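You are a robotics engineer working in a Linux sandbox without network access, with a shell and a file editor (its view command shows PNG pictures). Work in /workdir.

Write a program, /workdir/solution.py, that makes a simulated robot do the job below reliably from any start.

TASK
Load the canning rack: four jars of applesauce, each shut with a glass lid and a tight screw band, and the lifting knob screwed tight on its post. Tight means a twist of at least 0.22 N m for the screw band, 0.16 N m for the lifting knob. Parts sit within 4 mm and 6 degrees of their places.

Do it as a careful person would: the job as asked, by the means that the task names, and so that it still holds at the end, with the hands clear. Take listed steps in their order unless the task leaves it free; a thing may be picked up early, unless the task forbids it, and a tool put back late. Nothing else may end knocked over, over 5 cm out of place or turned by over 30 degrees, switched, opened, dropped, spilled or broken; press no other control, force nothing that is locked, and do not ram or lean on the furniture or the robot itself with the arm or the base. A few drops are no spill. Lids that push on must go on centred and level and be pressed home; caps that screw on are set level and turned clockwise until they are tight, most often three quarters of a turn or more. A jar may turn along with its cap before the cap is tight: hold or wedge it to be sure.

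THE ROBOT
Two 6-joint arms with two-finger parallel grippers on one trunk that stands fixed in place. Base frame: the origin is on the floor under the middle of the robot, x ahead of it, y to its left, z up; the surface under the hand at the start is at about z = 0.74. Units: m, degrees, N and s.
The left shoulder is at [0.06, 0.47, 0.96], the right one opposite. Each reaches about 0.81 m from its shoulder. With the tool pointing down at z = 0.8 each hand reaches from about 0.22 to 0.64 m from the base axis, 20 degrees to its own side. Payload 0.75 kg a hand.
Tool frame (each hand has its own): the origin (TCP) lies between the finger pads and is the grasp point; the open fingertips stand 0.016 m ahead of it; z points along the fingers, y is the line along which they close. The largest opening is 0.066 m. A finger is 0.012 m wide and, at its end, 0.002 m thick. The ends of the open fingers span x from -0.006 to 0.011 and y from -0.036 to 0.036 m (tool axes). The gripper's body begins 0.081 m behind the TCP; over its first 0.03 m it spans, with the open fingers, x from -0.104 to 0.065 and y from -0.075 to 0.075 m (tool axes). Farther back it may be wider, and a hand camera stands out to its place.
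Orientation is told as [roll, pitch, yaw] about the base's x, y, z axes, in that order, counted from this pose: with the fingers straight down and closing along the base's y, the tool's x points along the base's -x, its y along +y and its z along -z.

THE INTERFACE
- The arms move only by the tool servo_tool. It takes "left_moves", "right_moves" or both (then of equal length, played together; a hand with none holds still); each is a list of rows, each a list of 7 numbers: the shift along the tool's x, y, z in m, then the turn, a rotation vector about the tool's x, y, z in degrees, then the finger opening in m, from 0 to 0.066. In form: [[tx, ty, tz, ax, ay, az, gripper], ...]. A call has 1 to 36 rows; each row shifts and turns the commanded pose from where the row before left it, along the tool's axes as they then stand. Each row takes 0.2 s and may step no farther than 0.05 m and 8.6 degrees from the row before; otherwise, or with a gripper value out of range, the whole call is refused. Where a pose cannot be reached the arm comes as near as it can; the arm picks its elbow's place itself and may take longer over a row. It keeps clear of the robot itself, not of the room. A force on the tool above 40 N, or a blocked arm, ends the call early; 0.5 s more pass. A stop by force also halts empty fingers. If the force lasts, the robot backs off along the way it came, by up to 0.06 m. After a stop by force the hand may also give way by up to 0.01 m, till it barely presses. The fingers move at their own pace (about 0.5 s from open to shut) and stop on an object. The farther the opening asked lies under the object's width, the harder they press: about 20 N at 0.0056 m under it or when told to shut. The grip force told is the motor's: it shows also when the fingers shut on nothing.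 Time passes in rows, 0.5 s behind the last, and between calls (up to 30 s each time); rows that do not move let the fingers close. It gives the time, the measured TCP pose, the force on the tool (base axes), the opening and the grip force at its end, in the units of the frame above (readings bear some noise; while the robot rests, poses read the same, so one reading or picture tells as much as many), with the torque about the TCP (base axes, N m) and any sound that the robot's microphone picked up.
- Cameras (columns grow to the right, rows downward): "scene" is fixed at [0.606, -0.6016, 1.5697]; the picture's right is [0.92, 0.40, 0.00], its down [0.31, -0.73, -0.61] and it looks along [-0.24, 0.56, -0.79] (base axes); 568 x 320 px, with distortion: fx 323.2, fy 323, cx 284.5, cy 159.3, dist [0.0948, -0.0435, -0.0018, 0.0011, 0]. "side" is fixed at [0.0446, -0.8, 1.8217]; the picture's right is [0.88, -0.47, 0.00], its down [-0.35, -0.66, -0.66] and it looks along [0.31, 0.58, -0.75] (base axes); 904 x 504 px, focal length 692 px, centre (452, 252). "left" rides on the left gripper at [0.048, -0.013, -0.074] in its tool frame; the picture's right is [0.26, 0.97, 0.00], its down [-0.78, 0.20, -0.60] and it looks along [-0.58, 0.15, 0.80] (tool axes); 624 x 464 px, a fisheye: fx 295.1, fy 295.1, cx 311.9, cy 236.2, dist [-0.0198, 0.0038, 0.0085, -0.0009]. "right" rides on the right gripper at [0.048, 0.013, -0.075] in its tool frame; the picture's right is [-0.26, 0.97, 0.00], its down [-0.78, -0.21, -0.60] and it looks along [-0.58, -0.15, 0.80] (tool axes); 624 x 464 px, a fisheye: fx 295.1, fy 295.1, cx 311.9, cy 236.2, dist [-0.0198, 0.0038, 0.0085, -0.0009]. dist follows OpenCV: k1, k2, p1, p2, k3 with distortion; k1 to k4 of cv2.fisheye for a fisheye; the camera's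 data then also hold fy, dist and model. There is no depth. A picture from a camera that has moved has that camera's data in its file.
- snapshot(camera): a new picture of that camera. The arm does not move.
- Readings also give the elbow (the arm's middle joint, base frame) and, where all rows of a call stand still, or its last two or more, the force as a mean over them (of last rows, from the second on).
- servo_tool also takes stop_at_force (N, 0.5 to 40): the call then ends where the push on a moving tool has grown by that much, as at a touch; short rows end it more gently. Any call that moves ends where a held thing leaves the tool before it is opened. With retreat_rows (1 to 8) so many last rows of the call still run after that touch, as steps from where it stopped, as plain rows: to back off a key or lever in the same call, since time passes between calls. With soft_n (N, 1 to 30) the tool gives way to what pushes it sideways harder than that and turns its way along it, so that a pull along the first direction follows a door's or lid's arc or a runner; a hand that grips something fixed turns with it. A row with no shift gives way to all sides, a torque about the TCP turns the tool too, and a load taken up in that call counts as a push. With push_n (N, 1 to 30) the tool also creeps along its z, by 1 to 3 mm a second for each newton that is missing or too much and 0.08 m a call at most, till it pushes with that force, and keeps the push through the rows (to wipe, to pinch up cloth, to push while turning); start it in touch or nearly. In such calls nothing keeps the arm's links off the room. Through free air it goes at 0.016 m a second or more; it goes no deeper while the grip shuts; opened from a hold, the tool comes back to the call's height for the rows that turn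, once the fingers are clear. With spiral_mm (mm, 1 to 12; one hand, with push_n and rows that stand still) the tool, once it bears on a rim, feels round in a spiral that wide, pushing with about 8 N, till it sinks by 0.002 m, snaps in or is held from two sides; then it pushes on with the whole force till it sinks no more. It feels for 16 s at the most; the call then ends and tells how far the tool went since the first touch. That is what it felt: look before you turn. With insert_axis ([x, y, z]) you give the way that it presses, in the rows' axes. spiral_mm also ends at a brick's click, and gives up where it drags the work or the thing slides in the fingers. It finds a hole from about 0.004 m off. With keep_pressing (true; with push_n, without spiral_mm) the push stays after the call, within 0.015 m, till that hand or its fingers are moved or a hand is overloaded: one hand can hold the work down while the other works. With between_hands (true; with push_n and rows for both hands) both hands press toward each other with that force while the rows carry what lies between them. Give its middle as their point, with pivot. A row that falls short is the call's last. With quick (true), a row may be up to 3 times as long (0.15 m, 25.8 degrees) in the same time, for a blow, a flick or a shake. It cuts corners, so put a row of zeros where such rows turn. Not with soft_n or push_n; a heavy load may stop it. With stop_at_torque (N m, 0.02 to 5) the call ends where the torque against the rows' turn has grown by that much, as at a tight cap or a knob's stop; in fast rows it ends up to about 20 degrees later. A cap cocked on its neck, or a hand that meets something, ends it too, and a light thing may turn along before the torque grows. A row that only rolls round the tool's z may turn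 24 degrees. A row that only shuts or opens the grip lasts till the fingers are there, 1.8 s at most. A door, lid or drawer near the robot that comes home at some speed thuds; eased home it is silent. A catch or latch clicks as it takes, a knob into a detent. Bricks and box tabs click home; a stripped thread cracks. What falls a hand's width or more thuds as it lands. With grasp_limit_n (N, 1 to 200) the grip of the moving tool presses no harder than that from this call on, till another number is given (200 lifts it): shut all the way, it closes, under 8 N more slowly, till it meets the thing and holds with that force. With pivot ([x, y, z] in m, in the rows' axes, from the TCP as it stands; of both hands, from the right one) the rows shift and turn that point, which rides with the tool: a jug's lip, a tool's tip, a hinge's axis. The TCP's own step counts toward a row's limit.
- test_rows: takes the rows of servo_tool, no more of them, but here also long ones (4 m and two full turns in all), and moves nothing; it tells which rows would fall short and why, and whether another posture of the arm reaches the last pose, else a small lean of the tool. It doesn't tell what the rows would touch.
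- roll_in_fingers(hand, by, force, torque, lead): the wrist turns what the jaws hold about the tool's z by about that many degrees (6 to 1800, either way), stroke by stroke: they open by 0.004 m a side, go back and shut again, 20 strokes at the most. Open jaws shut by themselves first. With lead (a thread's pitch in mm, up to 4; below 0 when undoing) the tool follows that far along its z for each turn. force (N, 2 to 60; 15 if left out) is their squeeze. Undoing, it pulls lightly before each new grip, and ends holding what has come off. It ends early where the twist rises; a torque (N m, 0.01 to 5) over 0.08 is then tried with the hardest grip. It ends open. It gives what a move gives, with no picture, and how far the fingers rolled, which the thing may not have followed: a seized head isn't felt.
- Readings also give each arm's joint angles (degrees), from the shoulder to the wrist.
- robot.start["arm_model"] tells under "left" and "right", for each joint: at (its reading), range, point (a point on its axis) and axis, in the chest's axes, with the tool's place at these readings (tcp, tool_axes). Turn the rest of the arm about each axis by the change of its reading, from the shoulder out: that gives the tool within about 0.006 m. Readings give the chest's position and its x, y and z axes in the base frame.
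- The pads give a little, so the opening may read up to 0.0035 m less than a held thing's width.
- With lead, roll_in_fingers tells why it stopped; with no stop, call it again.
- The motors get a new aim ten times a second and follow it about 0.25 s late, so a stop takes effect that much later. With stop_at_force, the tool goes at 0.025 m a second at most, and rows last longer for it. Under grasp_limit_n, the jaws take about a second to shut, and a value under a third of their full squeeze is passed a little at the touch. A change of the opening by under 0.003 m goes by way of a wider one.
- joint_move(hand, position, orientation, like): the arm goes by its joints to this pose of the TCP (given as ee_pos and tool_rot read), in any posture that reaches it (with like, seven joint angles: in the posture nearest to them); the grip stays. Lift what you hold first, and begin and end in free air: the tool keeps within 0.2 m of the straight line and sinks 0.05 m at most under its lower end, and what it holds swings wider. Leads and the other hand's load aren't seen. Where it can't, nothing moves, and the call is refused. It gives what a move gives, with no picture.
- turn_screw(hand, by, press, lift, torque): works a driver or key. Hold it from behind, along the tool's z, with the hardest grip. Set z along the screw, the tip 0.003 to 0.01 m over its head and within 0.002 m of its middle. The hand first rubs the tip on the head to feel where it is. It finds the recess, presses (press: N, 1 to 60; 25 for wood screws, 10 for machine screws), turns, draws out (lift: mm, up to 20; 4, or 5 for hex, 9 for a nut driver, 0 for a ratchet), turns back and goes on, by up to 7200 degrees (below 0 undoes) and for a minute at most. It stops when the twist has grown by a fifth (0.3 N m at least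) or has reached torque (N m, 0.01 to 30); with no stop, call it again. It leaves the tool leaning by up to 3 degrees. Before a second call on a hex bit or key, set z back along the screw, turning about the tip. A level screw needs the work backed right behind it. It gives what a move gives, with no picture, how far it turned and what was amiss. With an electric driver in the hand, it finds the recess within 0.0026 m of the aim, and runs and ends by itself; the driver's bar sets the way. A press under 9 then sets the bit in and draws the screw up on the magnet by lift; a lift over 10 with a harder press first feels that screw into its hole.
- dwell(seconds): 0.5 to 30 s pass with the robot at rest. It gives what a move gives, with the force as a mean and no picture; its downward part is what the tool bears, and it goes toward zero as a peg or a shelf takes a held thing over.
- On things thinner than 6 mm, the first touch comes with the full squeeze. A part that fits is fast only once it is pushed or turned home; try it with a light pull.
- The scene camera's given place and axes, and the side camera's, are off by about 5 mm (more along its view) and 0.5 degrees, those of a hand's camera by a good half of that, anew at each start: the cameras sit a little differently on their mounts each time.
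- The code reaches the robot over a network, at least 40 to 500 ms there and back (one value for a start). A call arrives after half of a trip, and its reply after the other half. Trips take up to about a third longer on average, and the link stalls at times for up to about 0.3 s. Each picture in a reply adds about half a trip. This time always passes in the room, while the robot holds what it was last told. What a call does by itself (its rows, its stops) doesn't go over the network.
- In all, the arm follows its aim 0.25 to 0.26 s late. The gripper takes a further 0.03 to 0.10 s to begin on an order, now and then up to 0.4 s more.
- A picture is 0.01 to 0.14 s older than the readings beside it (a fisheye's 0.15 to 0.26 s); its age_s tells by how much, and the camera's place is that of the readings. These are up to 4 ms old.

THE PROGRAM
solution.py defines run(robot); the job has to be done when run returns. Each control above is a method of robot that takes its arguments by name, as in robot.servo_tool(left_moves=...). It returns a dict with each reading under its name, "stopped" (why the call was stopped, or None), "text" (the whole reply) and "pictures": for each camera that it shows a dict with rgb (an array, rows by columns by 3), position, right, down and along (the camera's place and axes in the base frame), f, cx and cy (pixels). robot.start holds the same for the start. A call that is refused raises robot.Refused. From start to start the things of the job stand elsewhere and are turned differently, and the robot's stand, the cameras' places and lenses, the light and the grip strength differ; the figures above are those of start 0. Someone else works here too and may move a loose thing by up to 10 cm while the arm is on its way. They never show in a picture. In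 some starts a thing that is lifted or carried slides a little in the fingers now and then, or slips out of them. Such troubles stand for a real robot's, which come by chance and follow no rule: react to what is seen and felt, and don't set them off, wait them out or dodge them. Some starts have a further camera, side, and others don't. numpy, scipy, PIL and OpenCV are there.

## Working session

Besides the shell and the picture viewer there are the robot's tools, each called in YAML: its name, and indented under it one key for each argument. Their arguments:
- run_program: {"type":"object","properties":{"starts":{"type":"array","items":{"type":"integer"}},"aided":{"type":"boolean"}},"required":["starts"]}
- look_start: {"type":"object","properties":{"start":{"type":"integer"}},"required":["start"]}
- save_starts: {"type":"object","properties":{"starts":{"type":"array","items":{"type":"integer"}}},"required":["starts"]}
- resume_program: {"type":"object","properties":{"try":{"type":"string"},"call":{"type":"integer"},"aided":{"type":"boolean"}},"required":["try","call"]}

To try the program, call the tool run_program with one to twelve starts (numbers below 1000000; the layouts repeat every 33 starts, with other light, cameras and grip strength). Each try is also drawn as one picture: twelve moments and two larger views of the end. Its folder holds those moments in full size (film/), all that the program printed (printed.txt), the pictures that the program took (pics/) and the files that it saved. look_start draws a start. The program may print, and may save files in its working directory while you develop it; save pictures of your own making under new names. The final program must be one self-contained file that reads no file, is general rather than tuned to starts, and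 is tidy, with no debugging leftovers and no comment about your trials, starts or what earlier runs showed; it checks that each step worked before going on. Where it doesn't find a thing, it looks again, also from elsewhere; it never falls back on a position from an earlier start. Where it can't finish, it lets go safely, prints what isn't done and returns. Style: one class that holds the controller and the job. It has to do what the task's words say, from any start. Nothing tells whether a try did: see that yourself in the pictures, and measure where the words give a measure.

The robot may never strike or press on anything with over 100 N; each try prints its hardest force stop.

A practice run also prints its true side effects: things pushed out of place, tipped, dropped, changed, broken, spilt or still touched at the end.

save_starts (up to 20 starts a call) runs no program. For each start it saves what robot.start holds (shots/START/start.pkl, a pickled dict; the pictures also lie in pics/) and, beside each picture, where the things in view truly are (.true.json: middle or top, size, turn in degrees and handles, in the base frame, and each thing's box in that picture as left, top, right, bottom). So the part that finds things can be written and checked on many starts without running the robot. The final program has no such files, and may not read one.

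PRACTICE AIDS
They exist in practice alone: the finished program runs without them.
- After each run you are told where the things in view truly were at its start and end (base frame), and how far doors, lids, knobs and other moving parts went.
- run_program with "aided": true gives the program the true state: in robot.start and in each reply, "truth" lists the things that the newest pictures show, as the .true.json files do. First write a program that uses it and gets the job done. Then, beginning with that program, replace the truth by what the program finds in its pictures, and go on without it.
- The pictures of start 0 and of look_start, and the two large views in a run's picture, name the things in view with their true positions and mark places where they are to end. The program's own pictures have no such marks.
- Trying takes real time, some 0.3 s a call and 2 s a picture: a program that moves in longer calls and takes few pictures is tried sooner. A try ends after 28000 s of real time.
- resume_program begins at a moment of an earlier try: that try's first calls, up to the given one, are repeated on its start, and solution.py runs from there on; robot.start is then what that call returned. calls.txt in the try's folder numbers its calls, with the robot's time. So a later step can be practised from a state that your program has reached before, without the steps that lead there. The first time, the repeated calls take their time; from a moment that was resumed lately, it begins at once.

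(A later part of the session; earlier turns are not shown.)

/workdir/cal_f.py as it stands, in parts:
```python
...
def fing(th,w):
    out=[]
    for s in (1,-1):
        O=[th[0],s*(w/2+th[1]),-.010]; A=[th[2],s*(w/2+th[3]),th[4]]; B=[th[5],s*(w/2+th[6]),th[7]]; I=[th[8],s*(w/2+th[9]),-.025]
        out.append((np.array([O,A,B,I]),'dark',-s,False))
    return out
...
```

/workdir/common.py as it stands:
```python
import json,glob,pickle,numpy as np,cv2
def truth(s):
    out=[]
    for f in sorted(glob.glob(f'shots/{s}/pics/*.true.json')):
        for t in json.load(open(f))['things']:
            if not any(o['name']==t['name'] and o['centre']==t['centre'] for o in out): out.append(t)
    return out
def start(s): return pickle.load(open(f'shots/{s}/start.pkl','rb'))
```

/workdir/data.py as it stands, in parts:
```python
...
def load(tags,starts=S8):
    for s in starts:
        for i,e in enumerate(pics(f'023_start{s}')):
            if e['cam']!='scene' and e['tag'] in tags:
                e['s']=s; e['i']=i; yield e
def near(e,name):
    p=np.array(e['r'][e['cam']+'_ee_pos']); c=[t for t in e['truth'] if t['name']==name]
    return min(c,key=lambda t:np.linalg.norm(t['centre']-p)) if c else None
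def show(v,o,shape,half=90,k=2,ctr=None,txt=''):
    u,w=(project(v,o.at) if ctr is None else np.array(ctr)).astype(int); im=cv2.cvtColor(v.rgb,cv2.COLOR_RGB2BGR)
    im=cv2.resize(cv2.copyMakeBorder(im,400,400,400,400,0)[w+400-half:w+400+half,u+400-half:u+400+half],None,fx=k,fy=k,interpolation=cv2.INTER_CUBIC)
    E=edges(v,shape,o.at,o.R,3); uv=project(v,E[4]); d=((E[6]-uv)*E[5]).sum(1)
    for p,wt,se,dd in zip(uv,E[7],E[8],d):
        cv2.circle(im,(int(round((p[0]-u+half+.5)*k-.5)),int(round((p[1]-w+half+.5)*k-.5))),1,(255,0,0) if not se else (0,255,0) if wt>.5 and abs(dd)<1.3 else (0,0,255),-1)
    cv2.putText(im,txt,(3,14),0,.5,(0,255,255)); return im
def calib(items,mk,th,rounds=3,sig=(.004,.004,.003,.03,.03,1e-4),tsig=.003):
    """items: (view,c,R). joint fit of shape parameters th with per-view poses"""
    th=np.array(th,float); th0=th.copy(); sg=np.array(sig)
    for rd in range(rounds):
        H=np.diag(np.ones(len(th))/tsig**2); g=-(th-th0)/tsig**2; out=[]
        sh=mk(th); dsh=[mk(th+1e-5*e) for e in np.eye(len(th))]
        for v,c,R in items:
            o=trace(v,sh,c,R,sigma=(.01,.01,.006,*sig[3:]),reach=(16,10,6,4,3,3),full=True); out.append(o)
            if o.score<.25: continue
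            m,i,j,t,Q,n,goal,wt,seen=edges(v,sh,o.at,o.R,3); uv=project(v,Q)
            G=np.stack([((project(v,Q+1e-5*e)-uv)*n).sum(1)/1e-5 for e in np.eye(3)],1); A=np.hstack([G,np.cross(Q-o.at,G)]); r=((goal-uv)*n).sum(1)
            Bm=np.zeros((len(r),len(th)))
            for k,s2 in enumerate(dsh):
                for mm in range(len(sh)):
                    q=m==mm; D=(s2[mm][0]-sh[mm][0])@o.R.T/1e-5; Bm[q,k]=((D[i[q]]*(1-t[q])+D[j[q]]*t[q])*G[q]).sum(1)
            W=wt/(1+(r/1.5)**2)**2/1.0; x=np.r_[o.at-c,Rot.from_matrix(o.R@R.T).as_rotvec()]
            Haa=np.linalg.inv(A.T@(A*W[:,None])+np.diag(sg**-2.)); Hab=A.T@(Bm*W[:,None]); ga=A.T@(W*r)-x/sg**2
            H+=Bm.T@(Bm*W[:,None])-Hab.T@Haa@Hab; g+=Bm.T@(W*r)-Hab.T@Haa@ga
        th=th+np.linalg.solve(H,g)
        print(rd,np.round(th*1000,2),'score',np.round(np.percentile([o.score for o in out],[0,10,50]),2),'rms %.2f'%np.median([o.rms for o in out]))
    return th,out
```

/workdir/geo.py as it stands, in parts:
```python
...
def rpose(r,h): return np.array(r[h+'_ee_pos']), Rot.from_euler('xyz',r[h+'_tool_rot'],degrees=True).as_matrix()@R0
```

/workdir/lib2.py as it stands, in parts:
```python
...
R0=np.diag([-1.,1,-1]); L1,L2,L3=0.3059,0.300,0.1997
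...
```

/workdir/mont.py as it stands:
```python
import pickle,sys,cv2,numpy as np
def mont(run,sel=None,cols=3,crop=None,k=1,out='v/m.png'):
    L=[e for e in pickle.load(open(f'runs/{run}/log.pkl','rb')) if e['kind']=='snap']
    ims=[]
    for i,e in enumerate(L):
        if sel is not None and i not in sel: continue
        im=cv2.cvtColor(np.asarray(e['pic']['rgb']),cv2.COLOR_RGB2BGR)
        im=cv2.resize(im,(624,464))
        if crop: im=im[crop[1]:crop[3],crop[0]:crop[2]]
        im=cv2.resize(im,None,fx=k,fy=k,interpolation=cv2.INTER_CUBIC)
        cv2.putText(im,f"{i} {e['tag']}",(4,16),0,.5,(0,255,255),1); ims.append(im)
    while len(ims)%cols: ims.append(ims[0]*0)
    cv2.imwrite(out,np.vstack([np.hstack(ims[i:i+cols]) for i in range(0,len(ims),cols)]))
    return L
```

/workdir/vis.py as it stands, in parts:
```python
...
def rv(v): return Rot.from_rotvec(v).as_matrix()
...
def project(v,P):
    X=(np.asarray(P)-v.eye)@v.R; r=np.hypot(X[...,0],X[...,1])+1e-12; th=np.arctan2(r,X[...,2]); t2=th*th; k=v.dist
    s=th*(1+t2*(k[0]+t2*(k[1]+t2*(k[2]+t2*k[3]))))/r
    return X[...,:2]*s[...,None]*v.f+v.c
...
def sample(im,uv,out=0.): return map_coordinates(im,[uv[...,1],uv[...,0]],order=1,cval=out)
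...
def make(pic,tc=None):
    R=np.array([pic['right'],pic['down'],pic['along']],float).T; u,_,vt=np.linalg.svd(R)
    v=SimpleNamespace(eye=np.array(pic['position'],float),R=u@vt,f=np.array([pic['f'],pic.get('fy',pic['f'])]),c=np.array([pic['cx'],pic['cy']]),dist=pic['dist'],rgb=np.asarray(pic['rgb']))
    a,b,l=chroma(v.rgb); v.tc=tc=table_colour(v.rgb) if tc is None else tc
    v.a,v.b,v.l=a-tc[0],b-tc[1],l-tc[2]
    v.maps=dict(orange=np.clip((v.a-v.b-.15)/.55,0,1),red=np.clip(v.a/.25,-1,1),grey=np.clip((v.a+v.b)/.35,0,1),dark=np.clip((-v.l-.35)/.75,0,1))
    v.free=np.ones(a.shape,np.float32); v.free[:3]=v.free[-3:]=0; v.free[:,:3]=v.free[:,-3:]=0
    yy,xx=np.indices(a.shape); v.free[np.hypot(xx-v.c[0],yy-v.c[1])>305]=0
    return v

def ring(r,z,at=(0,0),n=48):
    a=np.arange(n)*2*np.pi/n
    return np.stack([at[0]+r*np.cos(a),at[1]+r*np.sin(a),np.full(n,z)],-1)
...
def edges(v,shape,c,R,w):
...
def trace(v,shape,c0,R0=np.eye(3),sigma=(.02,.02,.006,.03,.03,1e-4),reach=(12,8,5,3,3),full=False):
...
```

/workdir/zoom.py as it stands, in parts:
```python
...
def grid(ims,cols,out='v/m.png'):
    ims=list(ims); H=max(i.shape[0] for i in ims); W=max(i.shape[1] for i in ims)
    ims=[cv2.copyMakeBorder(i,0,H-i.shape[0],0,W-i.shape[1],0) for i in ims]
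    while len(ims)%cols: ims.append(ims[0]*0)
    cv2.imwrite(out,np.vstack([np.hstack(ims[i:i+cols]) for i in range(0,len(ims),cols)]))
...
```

View /workdir/v/m.png

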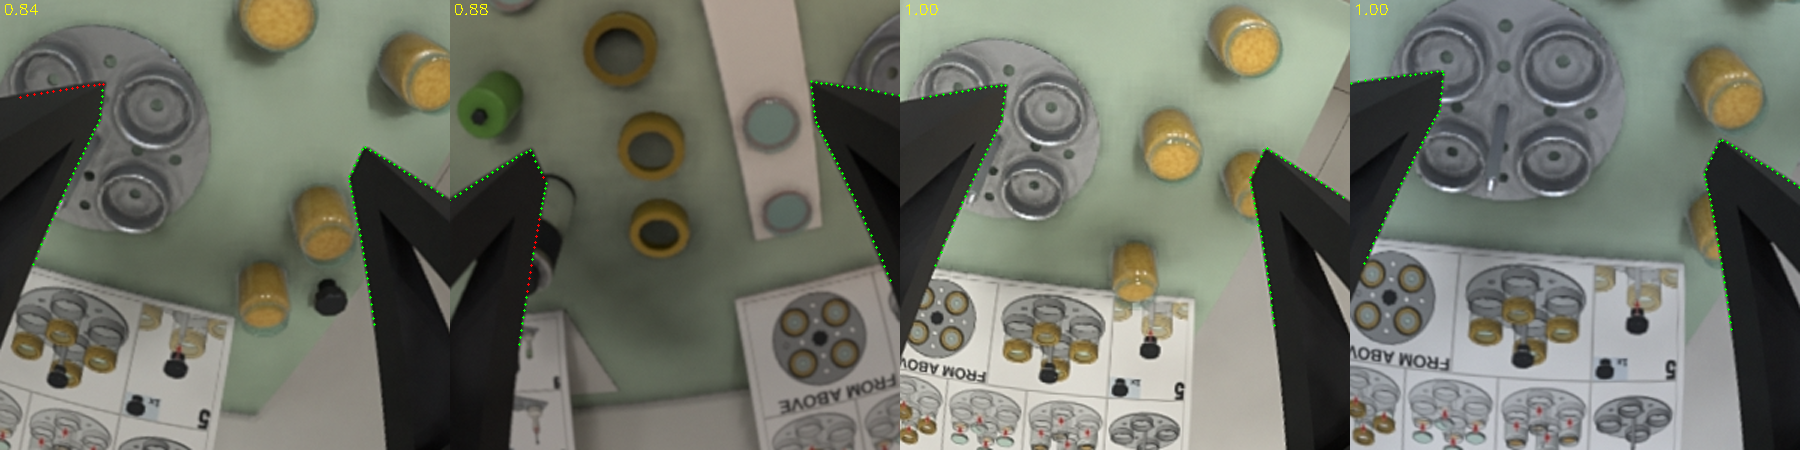

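```bash
cd /workdir
cat > cal_f2.py <<'E'
from cal_f import *
# openings: scale check
th=np.array([13.86,10.8,9.58,-1.01,13.16,.18,-1.28,12.57,-12.8,2.21])/1000
for e in load(('survey','half','shut'),[204,307]):
    v=make(e['pic']); c,R=rpose(e['r'],e['cam']); w=e['r'][e['cam']+'_grip_width']
    o=trace(v,fing(th,w),c,R,sigma=(.01,.01,.006,1e-4,1e-4,1e-4),reach=(16,10,6,4,3,3))
    print(e['s'],e['cam'],e['tag'],w,np.round(R.T@(o.at-c)*1000,2),round(o.score,2),e['pic'].get('age_s'))
e=next(load(('lo preserving jar',)))
print(e['truth'][0]); print({k:v for k,v in e['pic'].items() if k!='rgb'})
ims=[]
from zoom import zoom
for n in ('preserving jar','glass lid','screw band','lifting knob'):
  for t in('hi ','lo '):
    e=next(load((t+n,),[307])); ims.append(cv2.resize(cv2.cvtColor(np.asarray(e['pic']['rgb']),cv2.COLOR_RGB2BGR)[20:380,120:520],None,fx=1.1,fy=1.1))
grid(ims,4)
E
python cal_f2.py
```

```text
204 left survey 0.066 [-2.52 -1.49  2.68] 1.0 0.224
204 left survey 0.066 [-2.26 -1.57  2.3 ] 0.99 0.234
204 left shut 0.0 [-0.86 -2.1   0.05] 0.27 0.241
204 left half 0.03 [ 0.66 -2.67 -4.81] 0.83 0.225
204 left survey 0.0658 [-2.69 -1.61  1.52] 0.97 0.225
204 left survey 0.0658 [-2.86 -1.91  2.26] 1.0 0.235
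204 right survey 0.066 [-2.7   2.54 -1.33] 0.98 0.192
204 right survey 0.066 [-2.    2.36 -2.34] 0.98 0.179
204 right shut 0.0 [-3.1   1.97  0.23] 0.29 0.163
204 right half 0.0298 [ 0.98  3.35 -8.83] 0.98 0.178
204 right survey 0.0666 [-2.6   2.61 -1.53] 0.99 0.178
204 right survey 0.0666 [-2.92  2.35 -0.6 ] 0.97 0.189
307 left survey 0.0664 [-0.85 -0.53  6.38] 0.99 0.176
307 left survey 0.0664 [-0.78 -0.32  5.73] 1.0 0.175
307 left shut 0.0 [ 1.85 -1.07 -0.01] 0.28 0.152
307 left half 0.0299 [ 2.49 -1.58 -1.39] 0.98 0.17
307 left survey 0.0661 [-0.35 -0.55  5.12] 1.0 0.184
307 left survey 0.0661 [-1.04 -0.93  5.85] 1.0 0.16
307 right survey 0.0661 [-1.2   1.1  -2.56] 0.99 0.177
307 right survey 0.0661 [-0.95  1.01 -3.3 ] 0.98 0.186
307 right shut 0.0 [-2.49  1.11 -0.03] 0.28 0.181
307 right half 0.0301 [ 1.34  2.16 -8.5 ] 0.96 0.186
307 right survey 0.0659 [-1.2   1.31 -3.19] 1.0 0.19
307 right survey 0.0659 [-0.75  1.44 -2.88] 0.99 0.189
{'name': 'canning rack', 'centre': [0.523, 0.019, 0.798], 'size': [0.208, 0.208, 0.117], 'yaw': -92.0, 'tilt': 0, 'foot_top_z': [0.74, 0.857]}
{'position': array([0.2844, 0.2532, 0.9081]), 'right': array([0.4534, 0.8913, 0.0038]), 'down': array([ 0.7196, -0.3686,  0.5885]), 'along': array([ 0.5259, -0.2641, -0.8085]), 'f': 295.1, 'cx': 311.9, 'cy': 236.2, 'fy': 295.1, 'dist': array([-0.0198,  0.0038,  0.0085, -0.0009]), 'model': 'fisheye', 'age_s': 0.221}
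```

View /workdir/v/m.png

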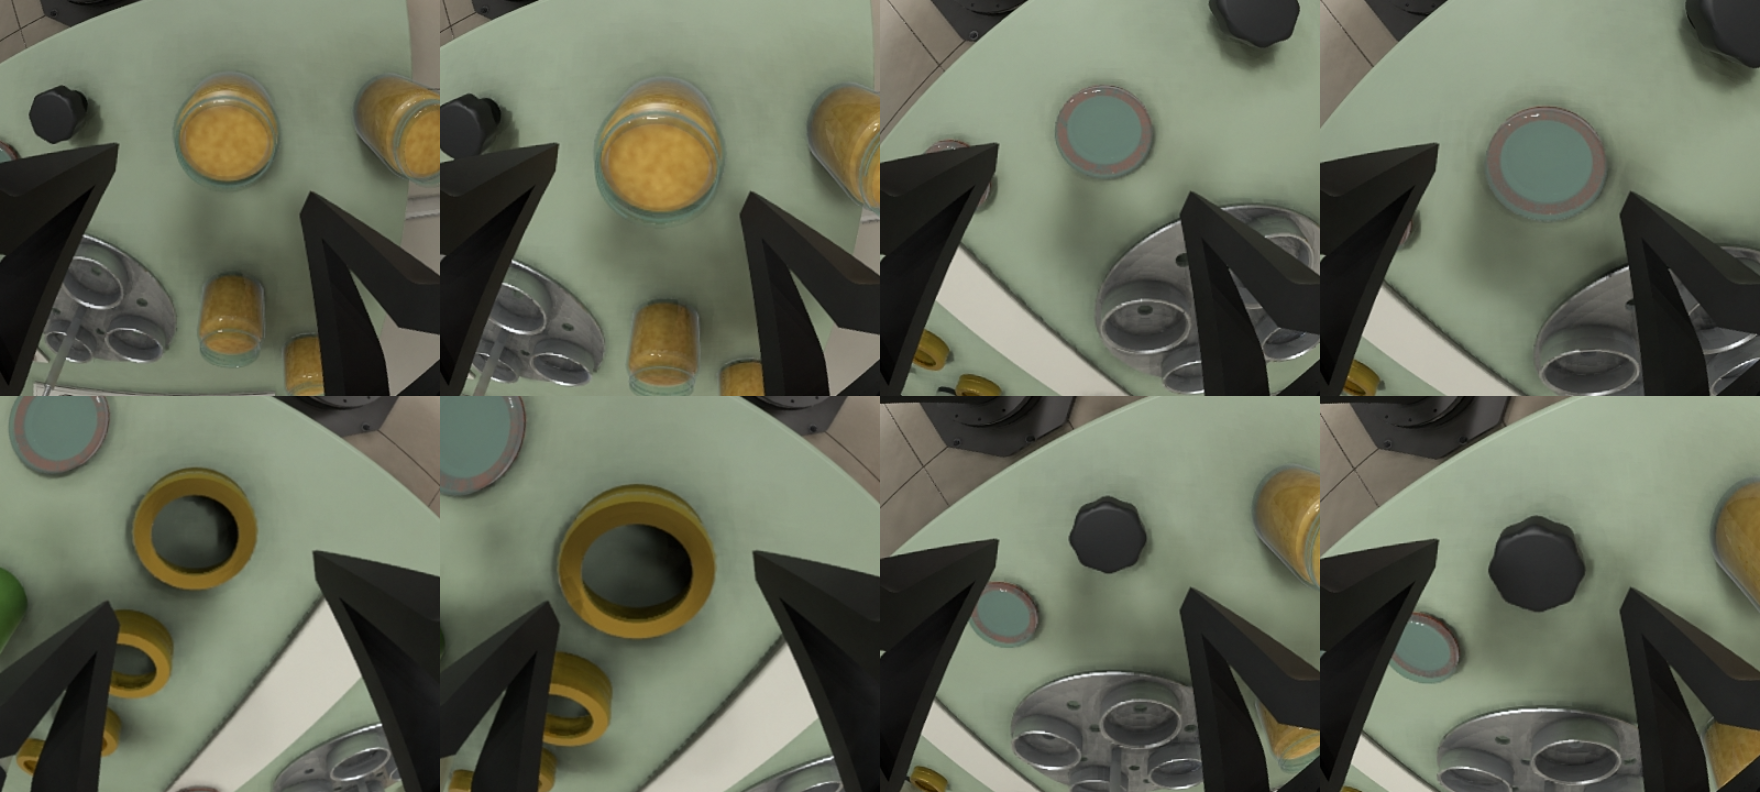

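```bash
cd /workdir; cat > cal_s.py <<'E'
from data import *
from cal_f import fing
import sys
TH=np.array([13.86,10.8,9.58,-1.01,13.16,.18,-1.28,12.57,-12.8,2.21])/1000
CO={}
def camoff(s,h):
    if (s,h) not in CO:
        D=[]
        for e in load(('survey',),[s]):
            if e['cam']==h:
                v=make(e['pic']); c,R=rpose(e['r'],h); o=trace(v,fing(TH,.066),c,R,sigma=(.01,.01,.006,1e-4,1e-4,1e-4),reach=(16,10,6,4,3,3)); D.append(R.T@(o.at-c))
        CO[s,h]=np.median(D,0)
    return CO[s,h]
def view(e):
    h=e['cam']; v=make(e['pic']); c,R=rpose(e['r'],h); v.eye=v.eye-R@camoff(e['s'],h); w=e['r'][h+'_grip_width']
    for P,*_ in fing(TH,w):
        uv=project(v,P@R.T+c); o=uv[0]+(uv[0]-uv[1])*8; i=uv[3]+(uv[3]-uv[2])*8
        poly=np.vstack([o,uv,i,[o[0],i[1]]]).round().astype(np.int32)
        cv2.fillPoly(v.free,[poly],0); cv2.polylines(v.free,[poly],True,0,9)
    return v
def band(t): return [(np.vstack([ring(t[0],t[1]),ring(t[0],t[2]),ring(t[3],.021)]),'orange',1,True)]
def lid(t): return [(ring(t[0],t[1]),'red',-1,True)]
def jar(t): return [(np.vstack([ring(t[0],t[1]),ring(t[0],t[2]),ring(t[3],t[4])]),'orange',1,True)]
def knob(t): return [(np.vstack([ring(t[0],t[1]),ring(t[0],t[2]),ring(t[3],0.001)]),'dark',1,True)]
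M={'screw band':(band,[.0285,.001,.019,.027]),'glass lid':(lid,[.0185,.005]),'preserving jar':(jar,[.025,.005,.048,.022,.056]),'lifting knob':(knob,[.0175,.02,.032,.010])}
def base(t): return np.array(t['centre'])-Z*t['size'][2]/2
if __name__=='__main__':
  ims=[]
  for n in sys.argv[1:]:
    mk,th=M[n]; items=[]
    for e in load(('hi '+n,'lo '+n,'survey')):
        v=None
        for t in e['truth']:
            if t['name']==n and t['tilt']==0:
                v=v or view(e); c=base(t); uv=project(v,c+Z*.01)
                if np.linalg.norm(c-v.eye)<(.25 if e['tag']!='survey' else .36) and sample(v.free,uv[None]+np.array([[0,0],[25,0],[-25,0],[0,25],[0,-25]])).min()>.99: items.append((v,c,np.eye(3)))
    print(n,len(items))
    th,out=calib(items,mk,th,rounds=4)
    D=np.array([o.at-c for o,(v,c,R) in zip(out,items) if o.score>.5])*1000; print(D.mean(0),D.std(0))
    k=np.argsort([o.score for o in out]); d=np.argsort([np.linalg.norm(c-v.eye) for v,c,R in items])
    ims+=[show(items[i][0],out[i],mk(th),85,1.7,project(items[i][0],items[i][1]+Z*.02),'%.2f'%out[i].score) for i in list(k[:3])+list(d[:3])]
  grid(ims,6)
E
time python cal_s.py 'screw band' 'glass lid' 'preserving jar' 'lifting knob'
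```

```text
screw band 113
0 [27.49  0.08 19.79 26.84] score [0.05 0.84 0.97] rms 0.45
1 [27.54 -0.22 18.95 26.83] score [0.05 0.96 1.  ] rms 0.36
2 [27.63 -0.4  17.8  26.65] score [0.05 0.99 1.  ] rms 0.32
3 [27.65 -0.33 17.55 26.64] score [0.05 0.99 1.  ] rms 0.30
[ 1.03897801 -2.48819248  0.31221176] [4.2733249  6.18605883 2.07160113]
glass lid 127
0 [18.86  6.86] score [0.04 0.63 1.  ] rms 0.34
1 [18.87  7.06] score [0.01 0.62 1.  ] rms 0.33
2 [18.88  7.07] score [0.01 0.6  1.  ] rms 0.33
3 [18.88  7.07] score [0.01 0.6  1.  ] rms 0.33
[ 0.81318826 -3.45838008 -0.0796397 ] [5.21409325 5.48253585 2.71585479]
preserving jar 116
0 [23.84 10.03 51.09 21.28 57.49] score [0.05 0.52 0.67] rms 0.60
1 [23.49 10.92 52.07 21.15 57.3 ] score [0.05 0.49 0.69] rms 0.59
2 [23.31 11.47 52.96 21.06 57.47] score [0.08 0.54 0.71] rms 0.58
3 [23.23 11.83 53.43 20.89 57.72] score [0.1  0.54 0.72] rms 0.58
[ 1.61278179 -0.97549741  0.242901  ] [5.40152168 5.69425985 3.79796212]
lifting knob 25
0 [17.16 22.37 33.87  9.63] score [0.   0.3  0.86] rms 0.69
1 [17.12 22.7  33.99  9.83] score [0.   0.03 0.87] rms 0.68
2 [17.11 22.89 34.03  9.96] score [0.02 0.06 0.87] rms 0.66
3 [17.11 23.   34.03 10.01] score [0.01 0.07 0.86] rms 0.68
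[2.49517784 0.01602561 0.19092528] [6.19320246 4.48575898 1.44122897]
real	0m17.085s
user	0m14.611s
sys	0m2.665s
```

View /workdir/v/m.png

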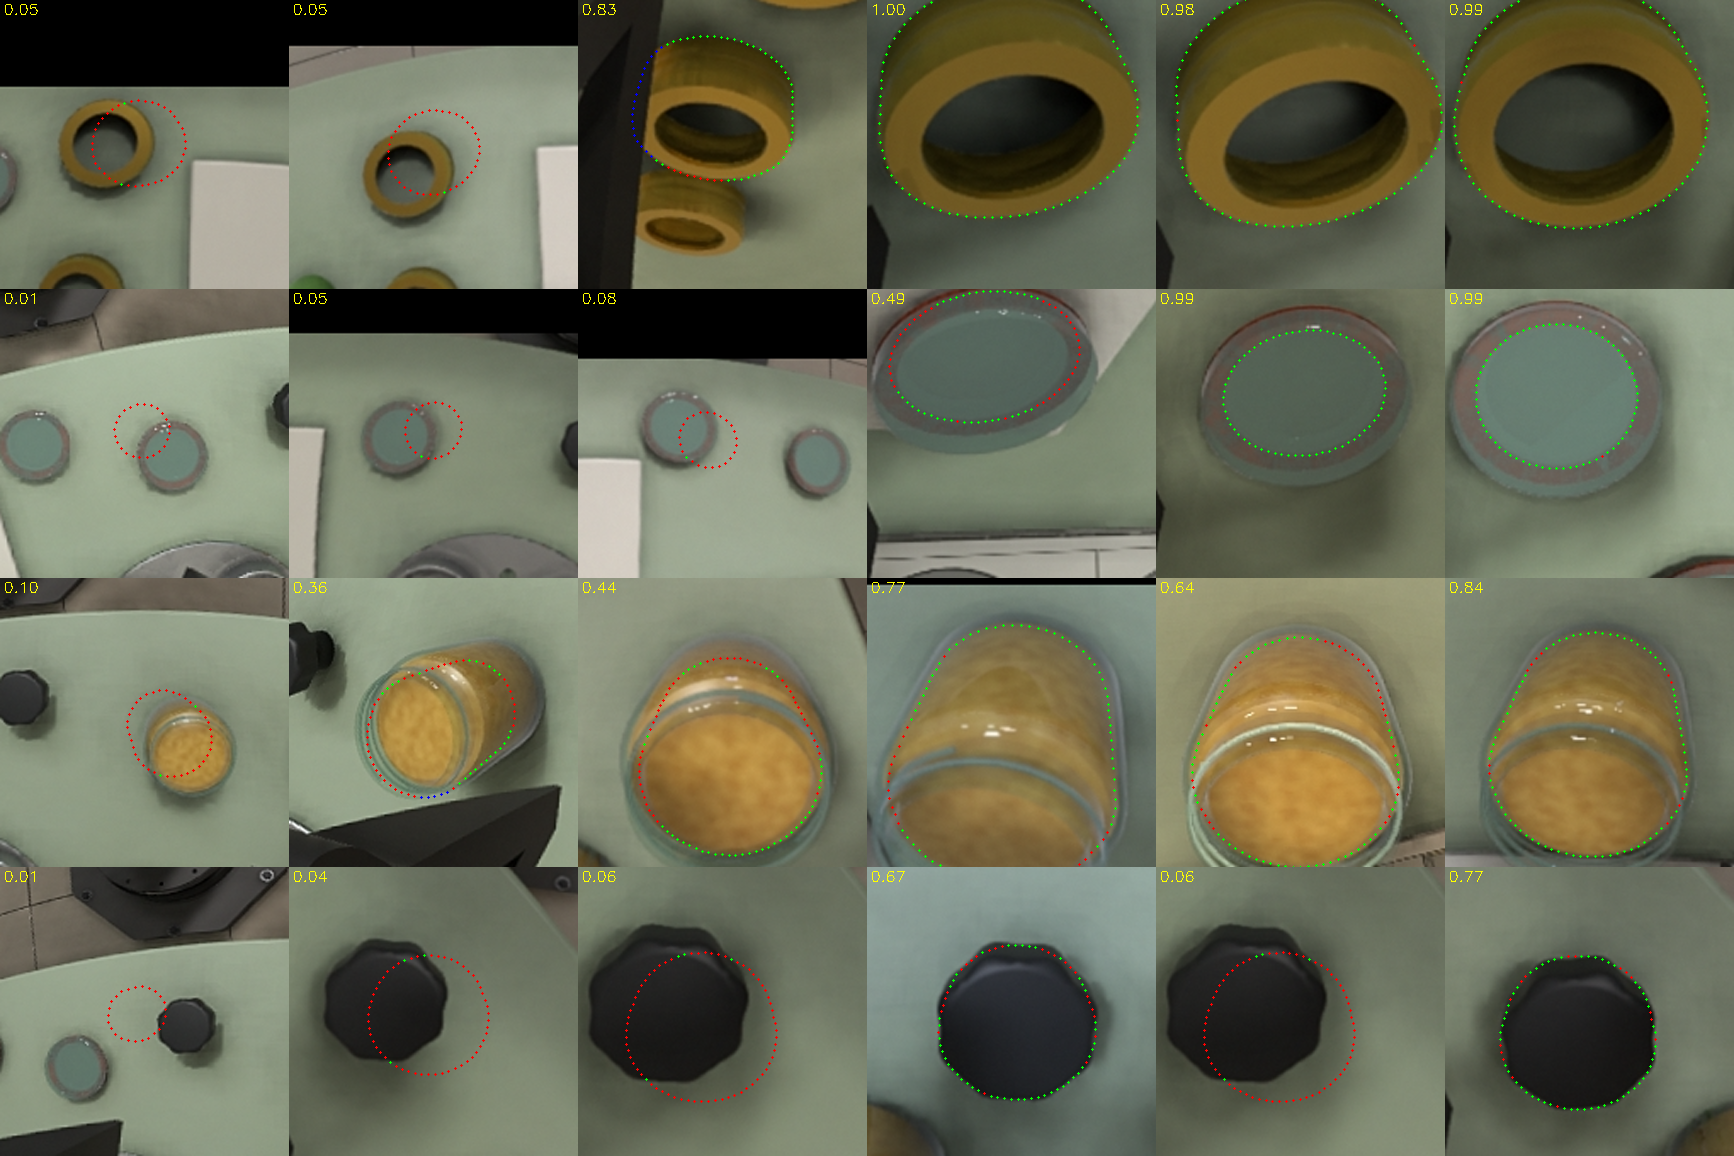

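```bash
cd /workdir; cat > t1.py <<'E'
from cal_s import *
ims=[]
for s in (204,513,822):
    e=list(load(('lo preserving jar',),[s]))[0]; v=view(e); t=near(e,'preserving jar'); u,w=project(v,t['centre']).astype(int); sl=np.s_[max(w-95,0):w+115,u-95:u+95]
    g=lambda m:cv2.cvtColor(np.clip(m[sl]*255,0,255).astype(np.uint8),cv2.COLOR_GRAY2BGR)
    for im in (cv2.cvtColor(v.rgb,cv2.COLOR_RGB2BGR)[sl],g(v.a/.8+.25),g(-v.b/1.0+.3),g((v.a+v.b)/.6+.5),g((v.a-v.b)/1.4+.1)):
        ims.append(cv2.resize(im,None,fx=1.8,fy=1.8,interpolation=cv2.INTER_CUBIC))
grid(ims,5)
E
python t1.py
```

```text
(no output)
```

View /workdir/v/m.png

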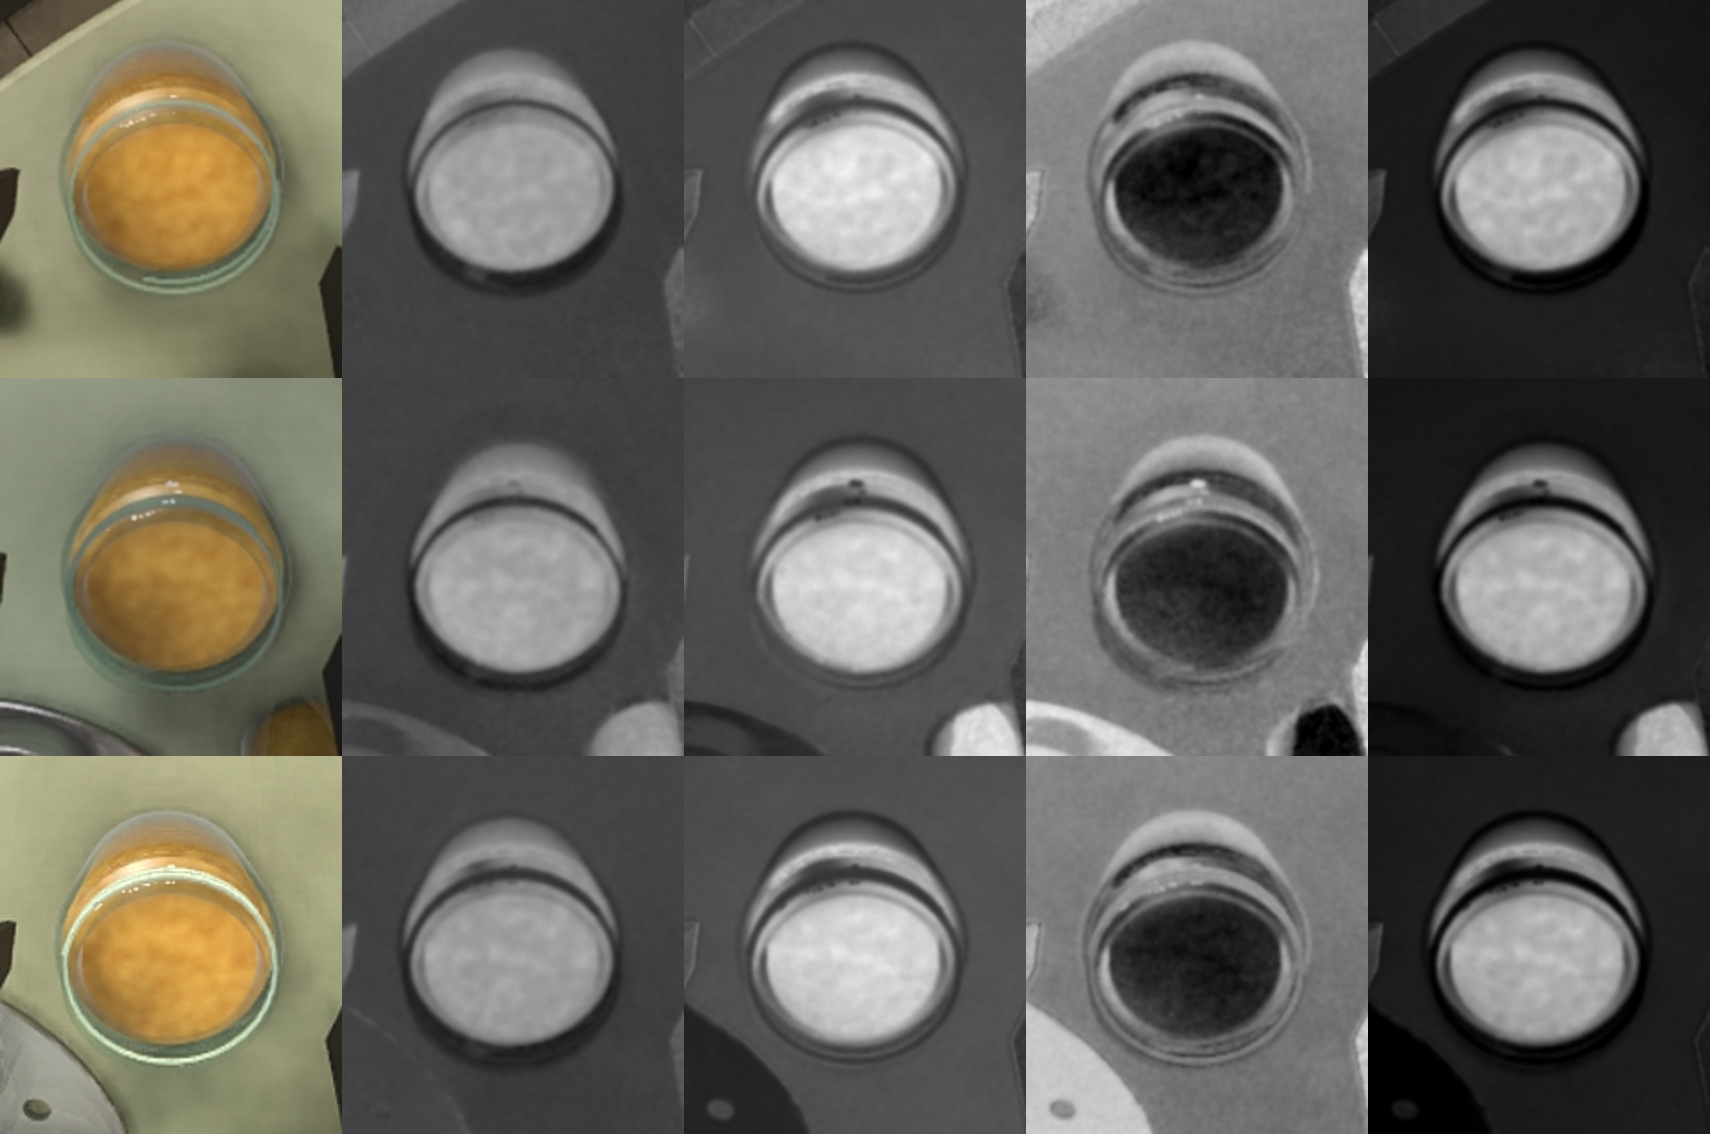

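```bash
cd /workdir; cat > t1.py <<'E'
from mont import *
for r in ('014_start1','015_start1','017_start1'):
    L=[e for e in pickle.load(open(f'runs/{r}/log.pkl','rb')) if e['kind']=='snap']
    print(r,[(i,e['cam'][0],e['tag'],round(e['r'][e['cam']+'_ee_pos'][2],3) if e['cam'] in('left','right') else '') for i,e in enumerate(L)])
E
python t1.py
```

```text
014_start1 [(0, 'r', 'hover glass lid', 0.81), (1, 'r', 'pre glass lid', 0.786), (2, 'r', 'held glass lid', 0.89), (3, 'r', 'held', 0.852), (4, 'r', 'held', 0.86), (5, 'r', 'over glass lid', 0.869), (6, 'r', 'lidded', 0.918), (7, 'r', 'hover screw band', 0.812), (8, 'r', 'pre screw band', 0.786), (9, 'r', 'held screw band', 0.892), (10, 'r', 'held', 0.849), (11, 'r', 'held', 0.841), (12, 'r', 'over screw band', 0.84), (13, 'r', 'band on', 0.824)]
015_start1 [(0, 'r', 's', 0.825), (1, 'r', '0', 0.825), (2, 'r', 'cw', 0.825), (3, 'r', 'cw', 0.824), (4, 'r', 'cw', 0.823), (5, 'r', 'cw', 0.823), (6, 'r', 'regrip', 0.817), (7, 'r', 'cw', 0.817), (8, 'r', 'cw', 0.817), (9, 'r', 'cw', 0.816), (10, 'r', 'cw', 0.816), (11, 'r', 'cw', 0.815), (12, 'r', 'regrip', 0.814), (13, 'r', 'lift', 0.821), (14, 'r', 'lift', 0.927)]
017_start1 [(0, 'r', 's', 0.927), (1, 'r', 'jm', 0.928), (2, 'l', 'side0', 0.882), (3, 's', 'side', ''), (4, 'l', 'side1', 0.879), (5, 'l', 'side2', 0.879), (6, 'r', 'grip', 0.928), (7, 'l', 'side3', 0.879), (8, 's', 'side', ''), (9, 's', 'side', ''), (10, 'r', '0', 0.928), (11, 'r', 'cw', 0.927), (12, 'r', 'cw', 0.927), (13, 'r', 'cw', 0.927), (14, 'r', 'cw', 0.927), (15, 'r', 'cw', 0.927), (16, 'r', 'cw', 0.928), (17, 'r', 'cw', 0.928), (18, 'r', 'cw', 0.929), (19, 'r', 'cw', 0.93), (20, 'r', 'cw', 0.931)]
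```

```bash
cd /workdir; cat > t1.py <<'E'
from mont import *
from zoom import grid
ims=[]
for r,sel in (('014_start1',[2,3,6,9,10,12]),('015_start1',[0,12,14]),('017_start1',[2,4,5])):
    L=[e for e in pickle.load(open(f'runs/{r}/log.pkl','rb')) if e['kind']=='snap']
    for i in sel:
        im=cv2.cvtColor(np.asarray(L[i]['pic']['rgb']),cv2.COLOR_RGB2BGR)[20:400,100:540].copy(); cv2.putText(im,L[i]['tag'],(4,16),0,.5,(0,255,255),1); ims.append(im)
grid(ims,4)
E
python t1.py
```

```text
(no output)
```

View /workdir/v/m.png

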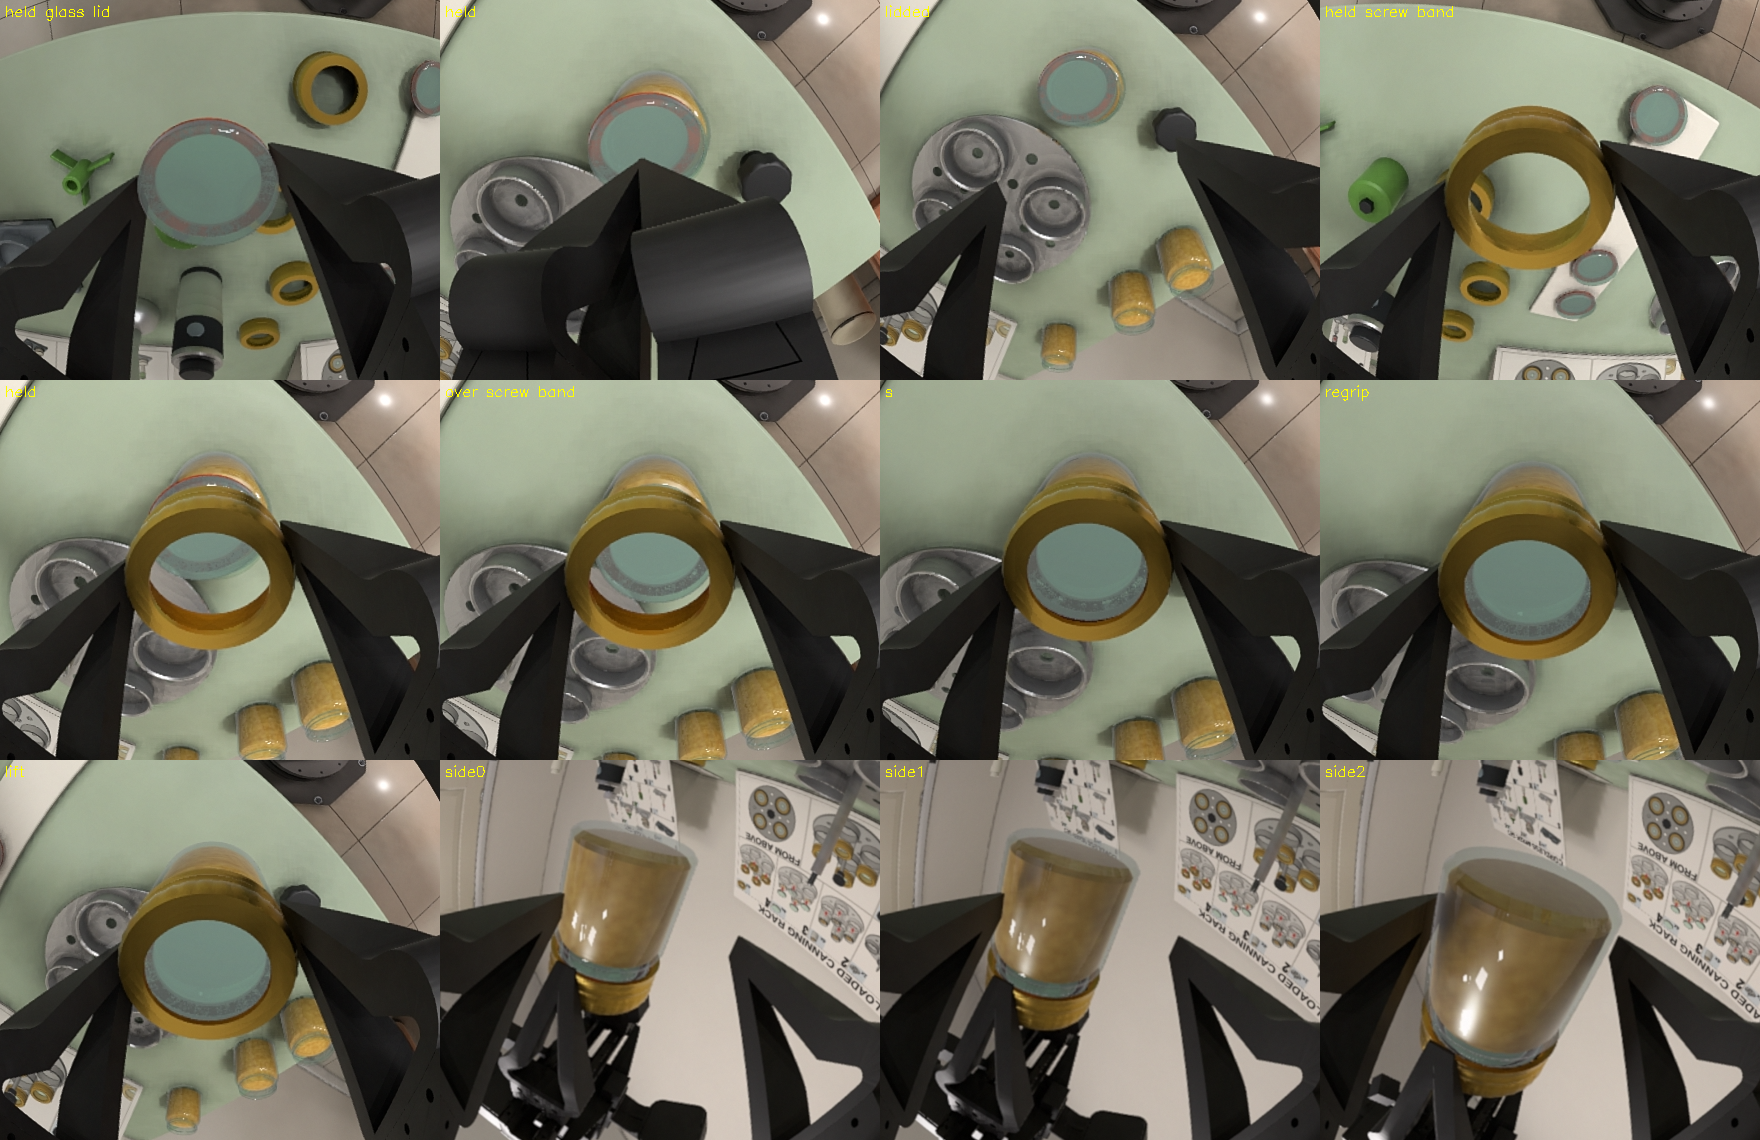

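```bash
cd /workdir; python - <<'E'
s=open('vis.py').read()
s=s.replace("dark=np.clip((-v.l-.35)/.75,0,1))","dark=np.clip((-v.l-.35)/.75,0,1),\n        sauce=np.clip((-v.b-.15)/.5,0,1),glass=np.clip((v.a+v.b)/.25,-1,1))")
s+='''
def arc(r,z,half,n=25):
    a=np.radians(np.linspace(-half,half,n))
    return np.stack([r*np.cos(a),r*np.sin(a),np.full(n,z)],-1)
def facing(v,c,R=np.eye(3)):
    d=R.T@(v.eye-c); return R@rv(Z*np.arctan2(d[1],d[0]))
def search(v,shape,c0,R0,radius):
    """best place within radius of c0, at the same height"""
    m,i,j,t,Q,n,*_=edges(v,shape,c0,R0,1); dist=np.linalg.norm(c0-v.eye)
    step=2.5*dist/v.f[0]; g=np.arange(-int(radius/step),int(radius/step)+1)*step
    D=np.stack([*np.meshgrid(g,g),np.zeros((len(g),len(g)))],-1).reshape(-1,3); D=D[np.linalg.norm(D,axis=1)<=radius]
    uv=project(v,Q[None]+D[:,None]); s=np.zeros(uv.shape[:2])
    for k,(cloud,key,sign,closed) in enumerate(shape):
        u,nn=uv[:,m==k],n[m==k]*2; s[:,m==k]=sign*(sample(v.maps[key],u-nn)-sample(v.maps[key],u+nn))
    s=(np.clip(s,-.3,.3)*(sample(v.free,uv)>.99)).mean(1)
    return c0+D[s.argmax()]
'''
open('vis.py','w').write(s)
s=open('cal_s.py').read()
s=s.replace("""def jar(t): return [(np.vstack([ring(t[0],t[1]),ring(t[0],t[2]),ring(t[3],t[4])]),'orange',1,True)]""",
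"""def jar(t): return [(ring(t[0],t[1]),'sauce',1,True),(arc(t[2],t[3],70),'red',-1,False),(arc(t[4],t[5],70),'red',1,False),(np.vstack([ring(t[6],t[7]),ring(t[8],.05)]),'glass',1,True)]""")
s=s.replace("[.025,.005,.048,.022,.056]","[.0195,.058,.0245,.066,.022,.068,.028,.003,.028]")
s=s.replace("""def knob(t): return [(np.vstack([ring(t[0],t[1]),ring(t[0],t[2]),ring(t[3],0.001)]),'dark',1,True)]""",
"""def lobed(r,e,z):
    P=ring(1,z,n=64); P[:,:2]*=(r+e*np.cos(np.arange(64)*np.pi/4))[:,None]; return P
def knob(t): return [(np.vstack([lobed(t[0],t[3],t[1]),lobed(t[0],t[3],t[2])]),'dark',1,True)]""")
s=s.replace("[.0175,.02,.032,.010]","[.017,.023,.033,.0008]")
s=s.replace("items.append((v,c,np.eye(3)))","""
                    R=facing(v,c); c1=search(v,mk(th),c,R,.03)
                    if n=='lifting knob': R=max([trace(v,mk(th),c1,rv(Z*a),sigma=(.02,.02,.006,.02,.02,.2),reach=(6,4,3,3)) for a in(0,.26,.52)],key=lambda o:o.score).R
                    items.append((v,np.r_[c1[:2],c[2]],R))""")
s=s.replace("rounds=4)","rounds=4,sig=(.01,.01,.002,.03,.03,.2 if n=='lifting knob' else 1e-4))")
open('cal_s.py','w').write(s)
s=open('data.py').read()
s=s.replace("reach=(16,10,6,4,3,3),full","reach=(6,4,3,3),full")
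open('data.py','w').write(s)
E
cat > t1.py <<'E'
from cal_s import *
e=next(load(('lo preserving jar',))); v=view(e); c=base(near(e,'preserving jar')); mk,th=M['preserving jar']
E=edges(v,mk(th),c,facing(v,c),3); ctr=project(v,c+Z*.06)
for k in range(4): q=E[0]==k; print(k,np.mean(((project(v,E[4][q])-ctr)*E[5][q]).sum(1)>0))
E
python t1.py; time python cal_s.py 'screw band' 'glass lid' 'preserving jar' 'lifting knob'
```

```text
0 1.0
1 0.0
2 0.0
3 1.0
screw band 113
0 [27.56 -0.13 19.65 26.79] score [0.77 0.84 0.97] rms 0.45
1 [27.59 -0.34 19.16 26.9 ] score [0.81 0.96 1.  ] rms 0.38
2 [27.71 -0.54 17.87 26.71] score [0.82 0.99 1.  ] rms 0.32
3 [27.74 -0.47 17.56 26.7 ] score [0.81 0.99 1.  ] rms 0.31
[ 0.32969878  0.09889844 -0.0736036 ] [2.3089981  0.97193424 1.91749623]
glass lid 127
0 [18.83  6.93] score [0.59 0.91 1.  ] rms 0.33
1 [18.87  6.76] score [0.67 0.91 1.  ] rms 0.31
2 [18.87  6.74] score [0.69 0.91 1.  ] rms 0.31
3 [18.87  6.74] score [0.69 0.91 1.  ] rms 0.31
[-0.5496138   0.12082159 -0.14703495] [1.93092062 1.40162743 1.8447611 ]
preserving jar 116
0 [19.68 57.78 24.49 65.07 22.31 67.72 28.16  4.82 28.09] score [0.21 0.36 0.43] rms 0.58
1 [19.79 57.69 24.41 64.5  22.49 67.43 28.23  5.54 28.13] score [0.26 0.37 0.43] rms 0.57
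2 [19.84 57.69 24.31 64.17 22.58 67.16 28.25  5.9  28.14] score [0.27 0.38 0.44] rms 0.56
3 [19.86 57.74 24.19 63.99 22.61 66.84 28.24  6.16 28.14] score [0.28 0.38 0.44] rms 0.57
[-0.18121518 -0.40630053 -0.45178261] [1.83482075 1.68354217 2.75619115]
lifting knob 25
0 [16.58 23.37 34.61  1.15] score [0.87 0.96 1.  ] rms 0.39
1 [16.49 23.05 34.6   1.24] score [0.87 0.96 1.  ] rms 0.37
2 [16.47 22.96 34.6   1.27] score [0.87 0.96 1.  ] rms 0.36
3 [16.46 22.95 34.6   1.28] score [0.87 0.96 1.  ] rms 0.36
[ 0.16048898 -0.31918102 -0.04305977] [0.71992922 0.73701482 1.3956092 ]
real	0m23.418s
user	0m20.708s
sys	0m2.907s
```

```bash
cd /workdir; sed -i 's/np.linspace(-half,half,n)/np.linspace(half,-half,n)/' vis.py; time python cal_s.py 'glass lid' 'preserving jar' 'lifting knob'
```

```text
glass lid 127
0 [18.83  6.93] score [0.59 0.91 1.  ] rms 0.33
1 [18.87  6.76] score [0.67 0.91 1.  ] rms 0.31
2 [18.87  6.74] score [0.69 0.91 1.  ] rms 0.31
3 [18.87  6.74] score [0.69 0.91 1.  ] rms 0.31
[-0.5496138   0.12082159 -0.14703495] [1.93092062 1.40162743 1.8447611 ]
preserving jar 116
0 [19.74 57.91 24.19 63.38 22.31 65.93 28.2   4.48 28.3 ] score [0.35 0.4  0.5 ] rms 0.57
1 [19.78 57.9  23.92 61.99 22.36 64.59 28.16  5.31 28.35] score [0.35 0.46 0.55] rms 0.54
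2 [19.77 57.96 23.85 61.67 22.34 63.87 28.14  5.6  28.39] score [0.36 0.48 0.58] rms 0.52
3 [19.76 58.01 23.86 61.59 22.32 63.4  28.14  5.69 28.42] score [0.38 0.5  0.58] rms 0.50
[ 0.93948392  0.03478847 -0.122976  ] [1.94654147 2.28458327 2.53648747]
lifting knob 25
0 [16.58 23.37 34.61  1.15] score [0.87 0.96 1.  ] rms 0.39
1 [16.49 23.05 34.6   1.24] score [0.87 0.96 1.  ] rms 0.37
2 [16.47 22.96 34.6   1.27] score [0.87 0.96 1.  ] rms 0.36
3 [16.46 22.95 34.6   1.28] score [0.87 0.96 1.  ] rms 0.36
[ 0.16048898 -0.31918102 -0.04305977] [0.71992922 0.73701482 1.3956092 ]
real	0m20.382s
user	0m17.349s
sys	0m3.232s
```

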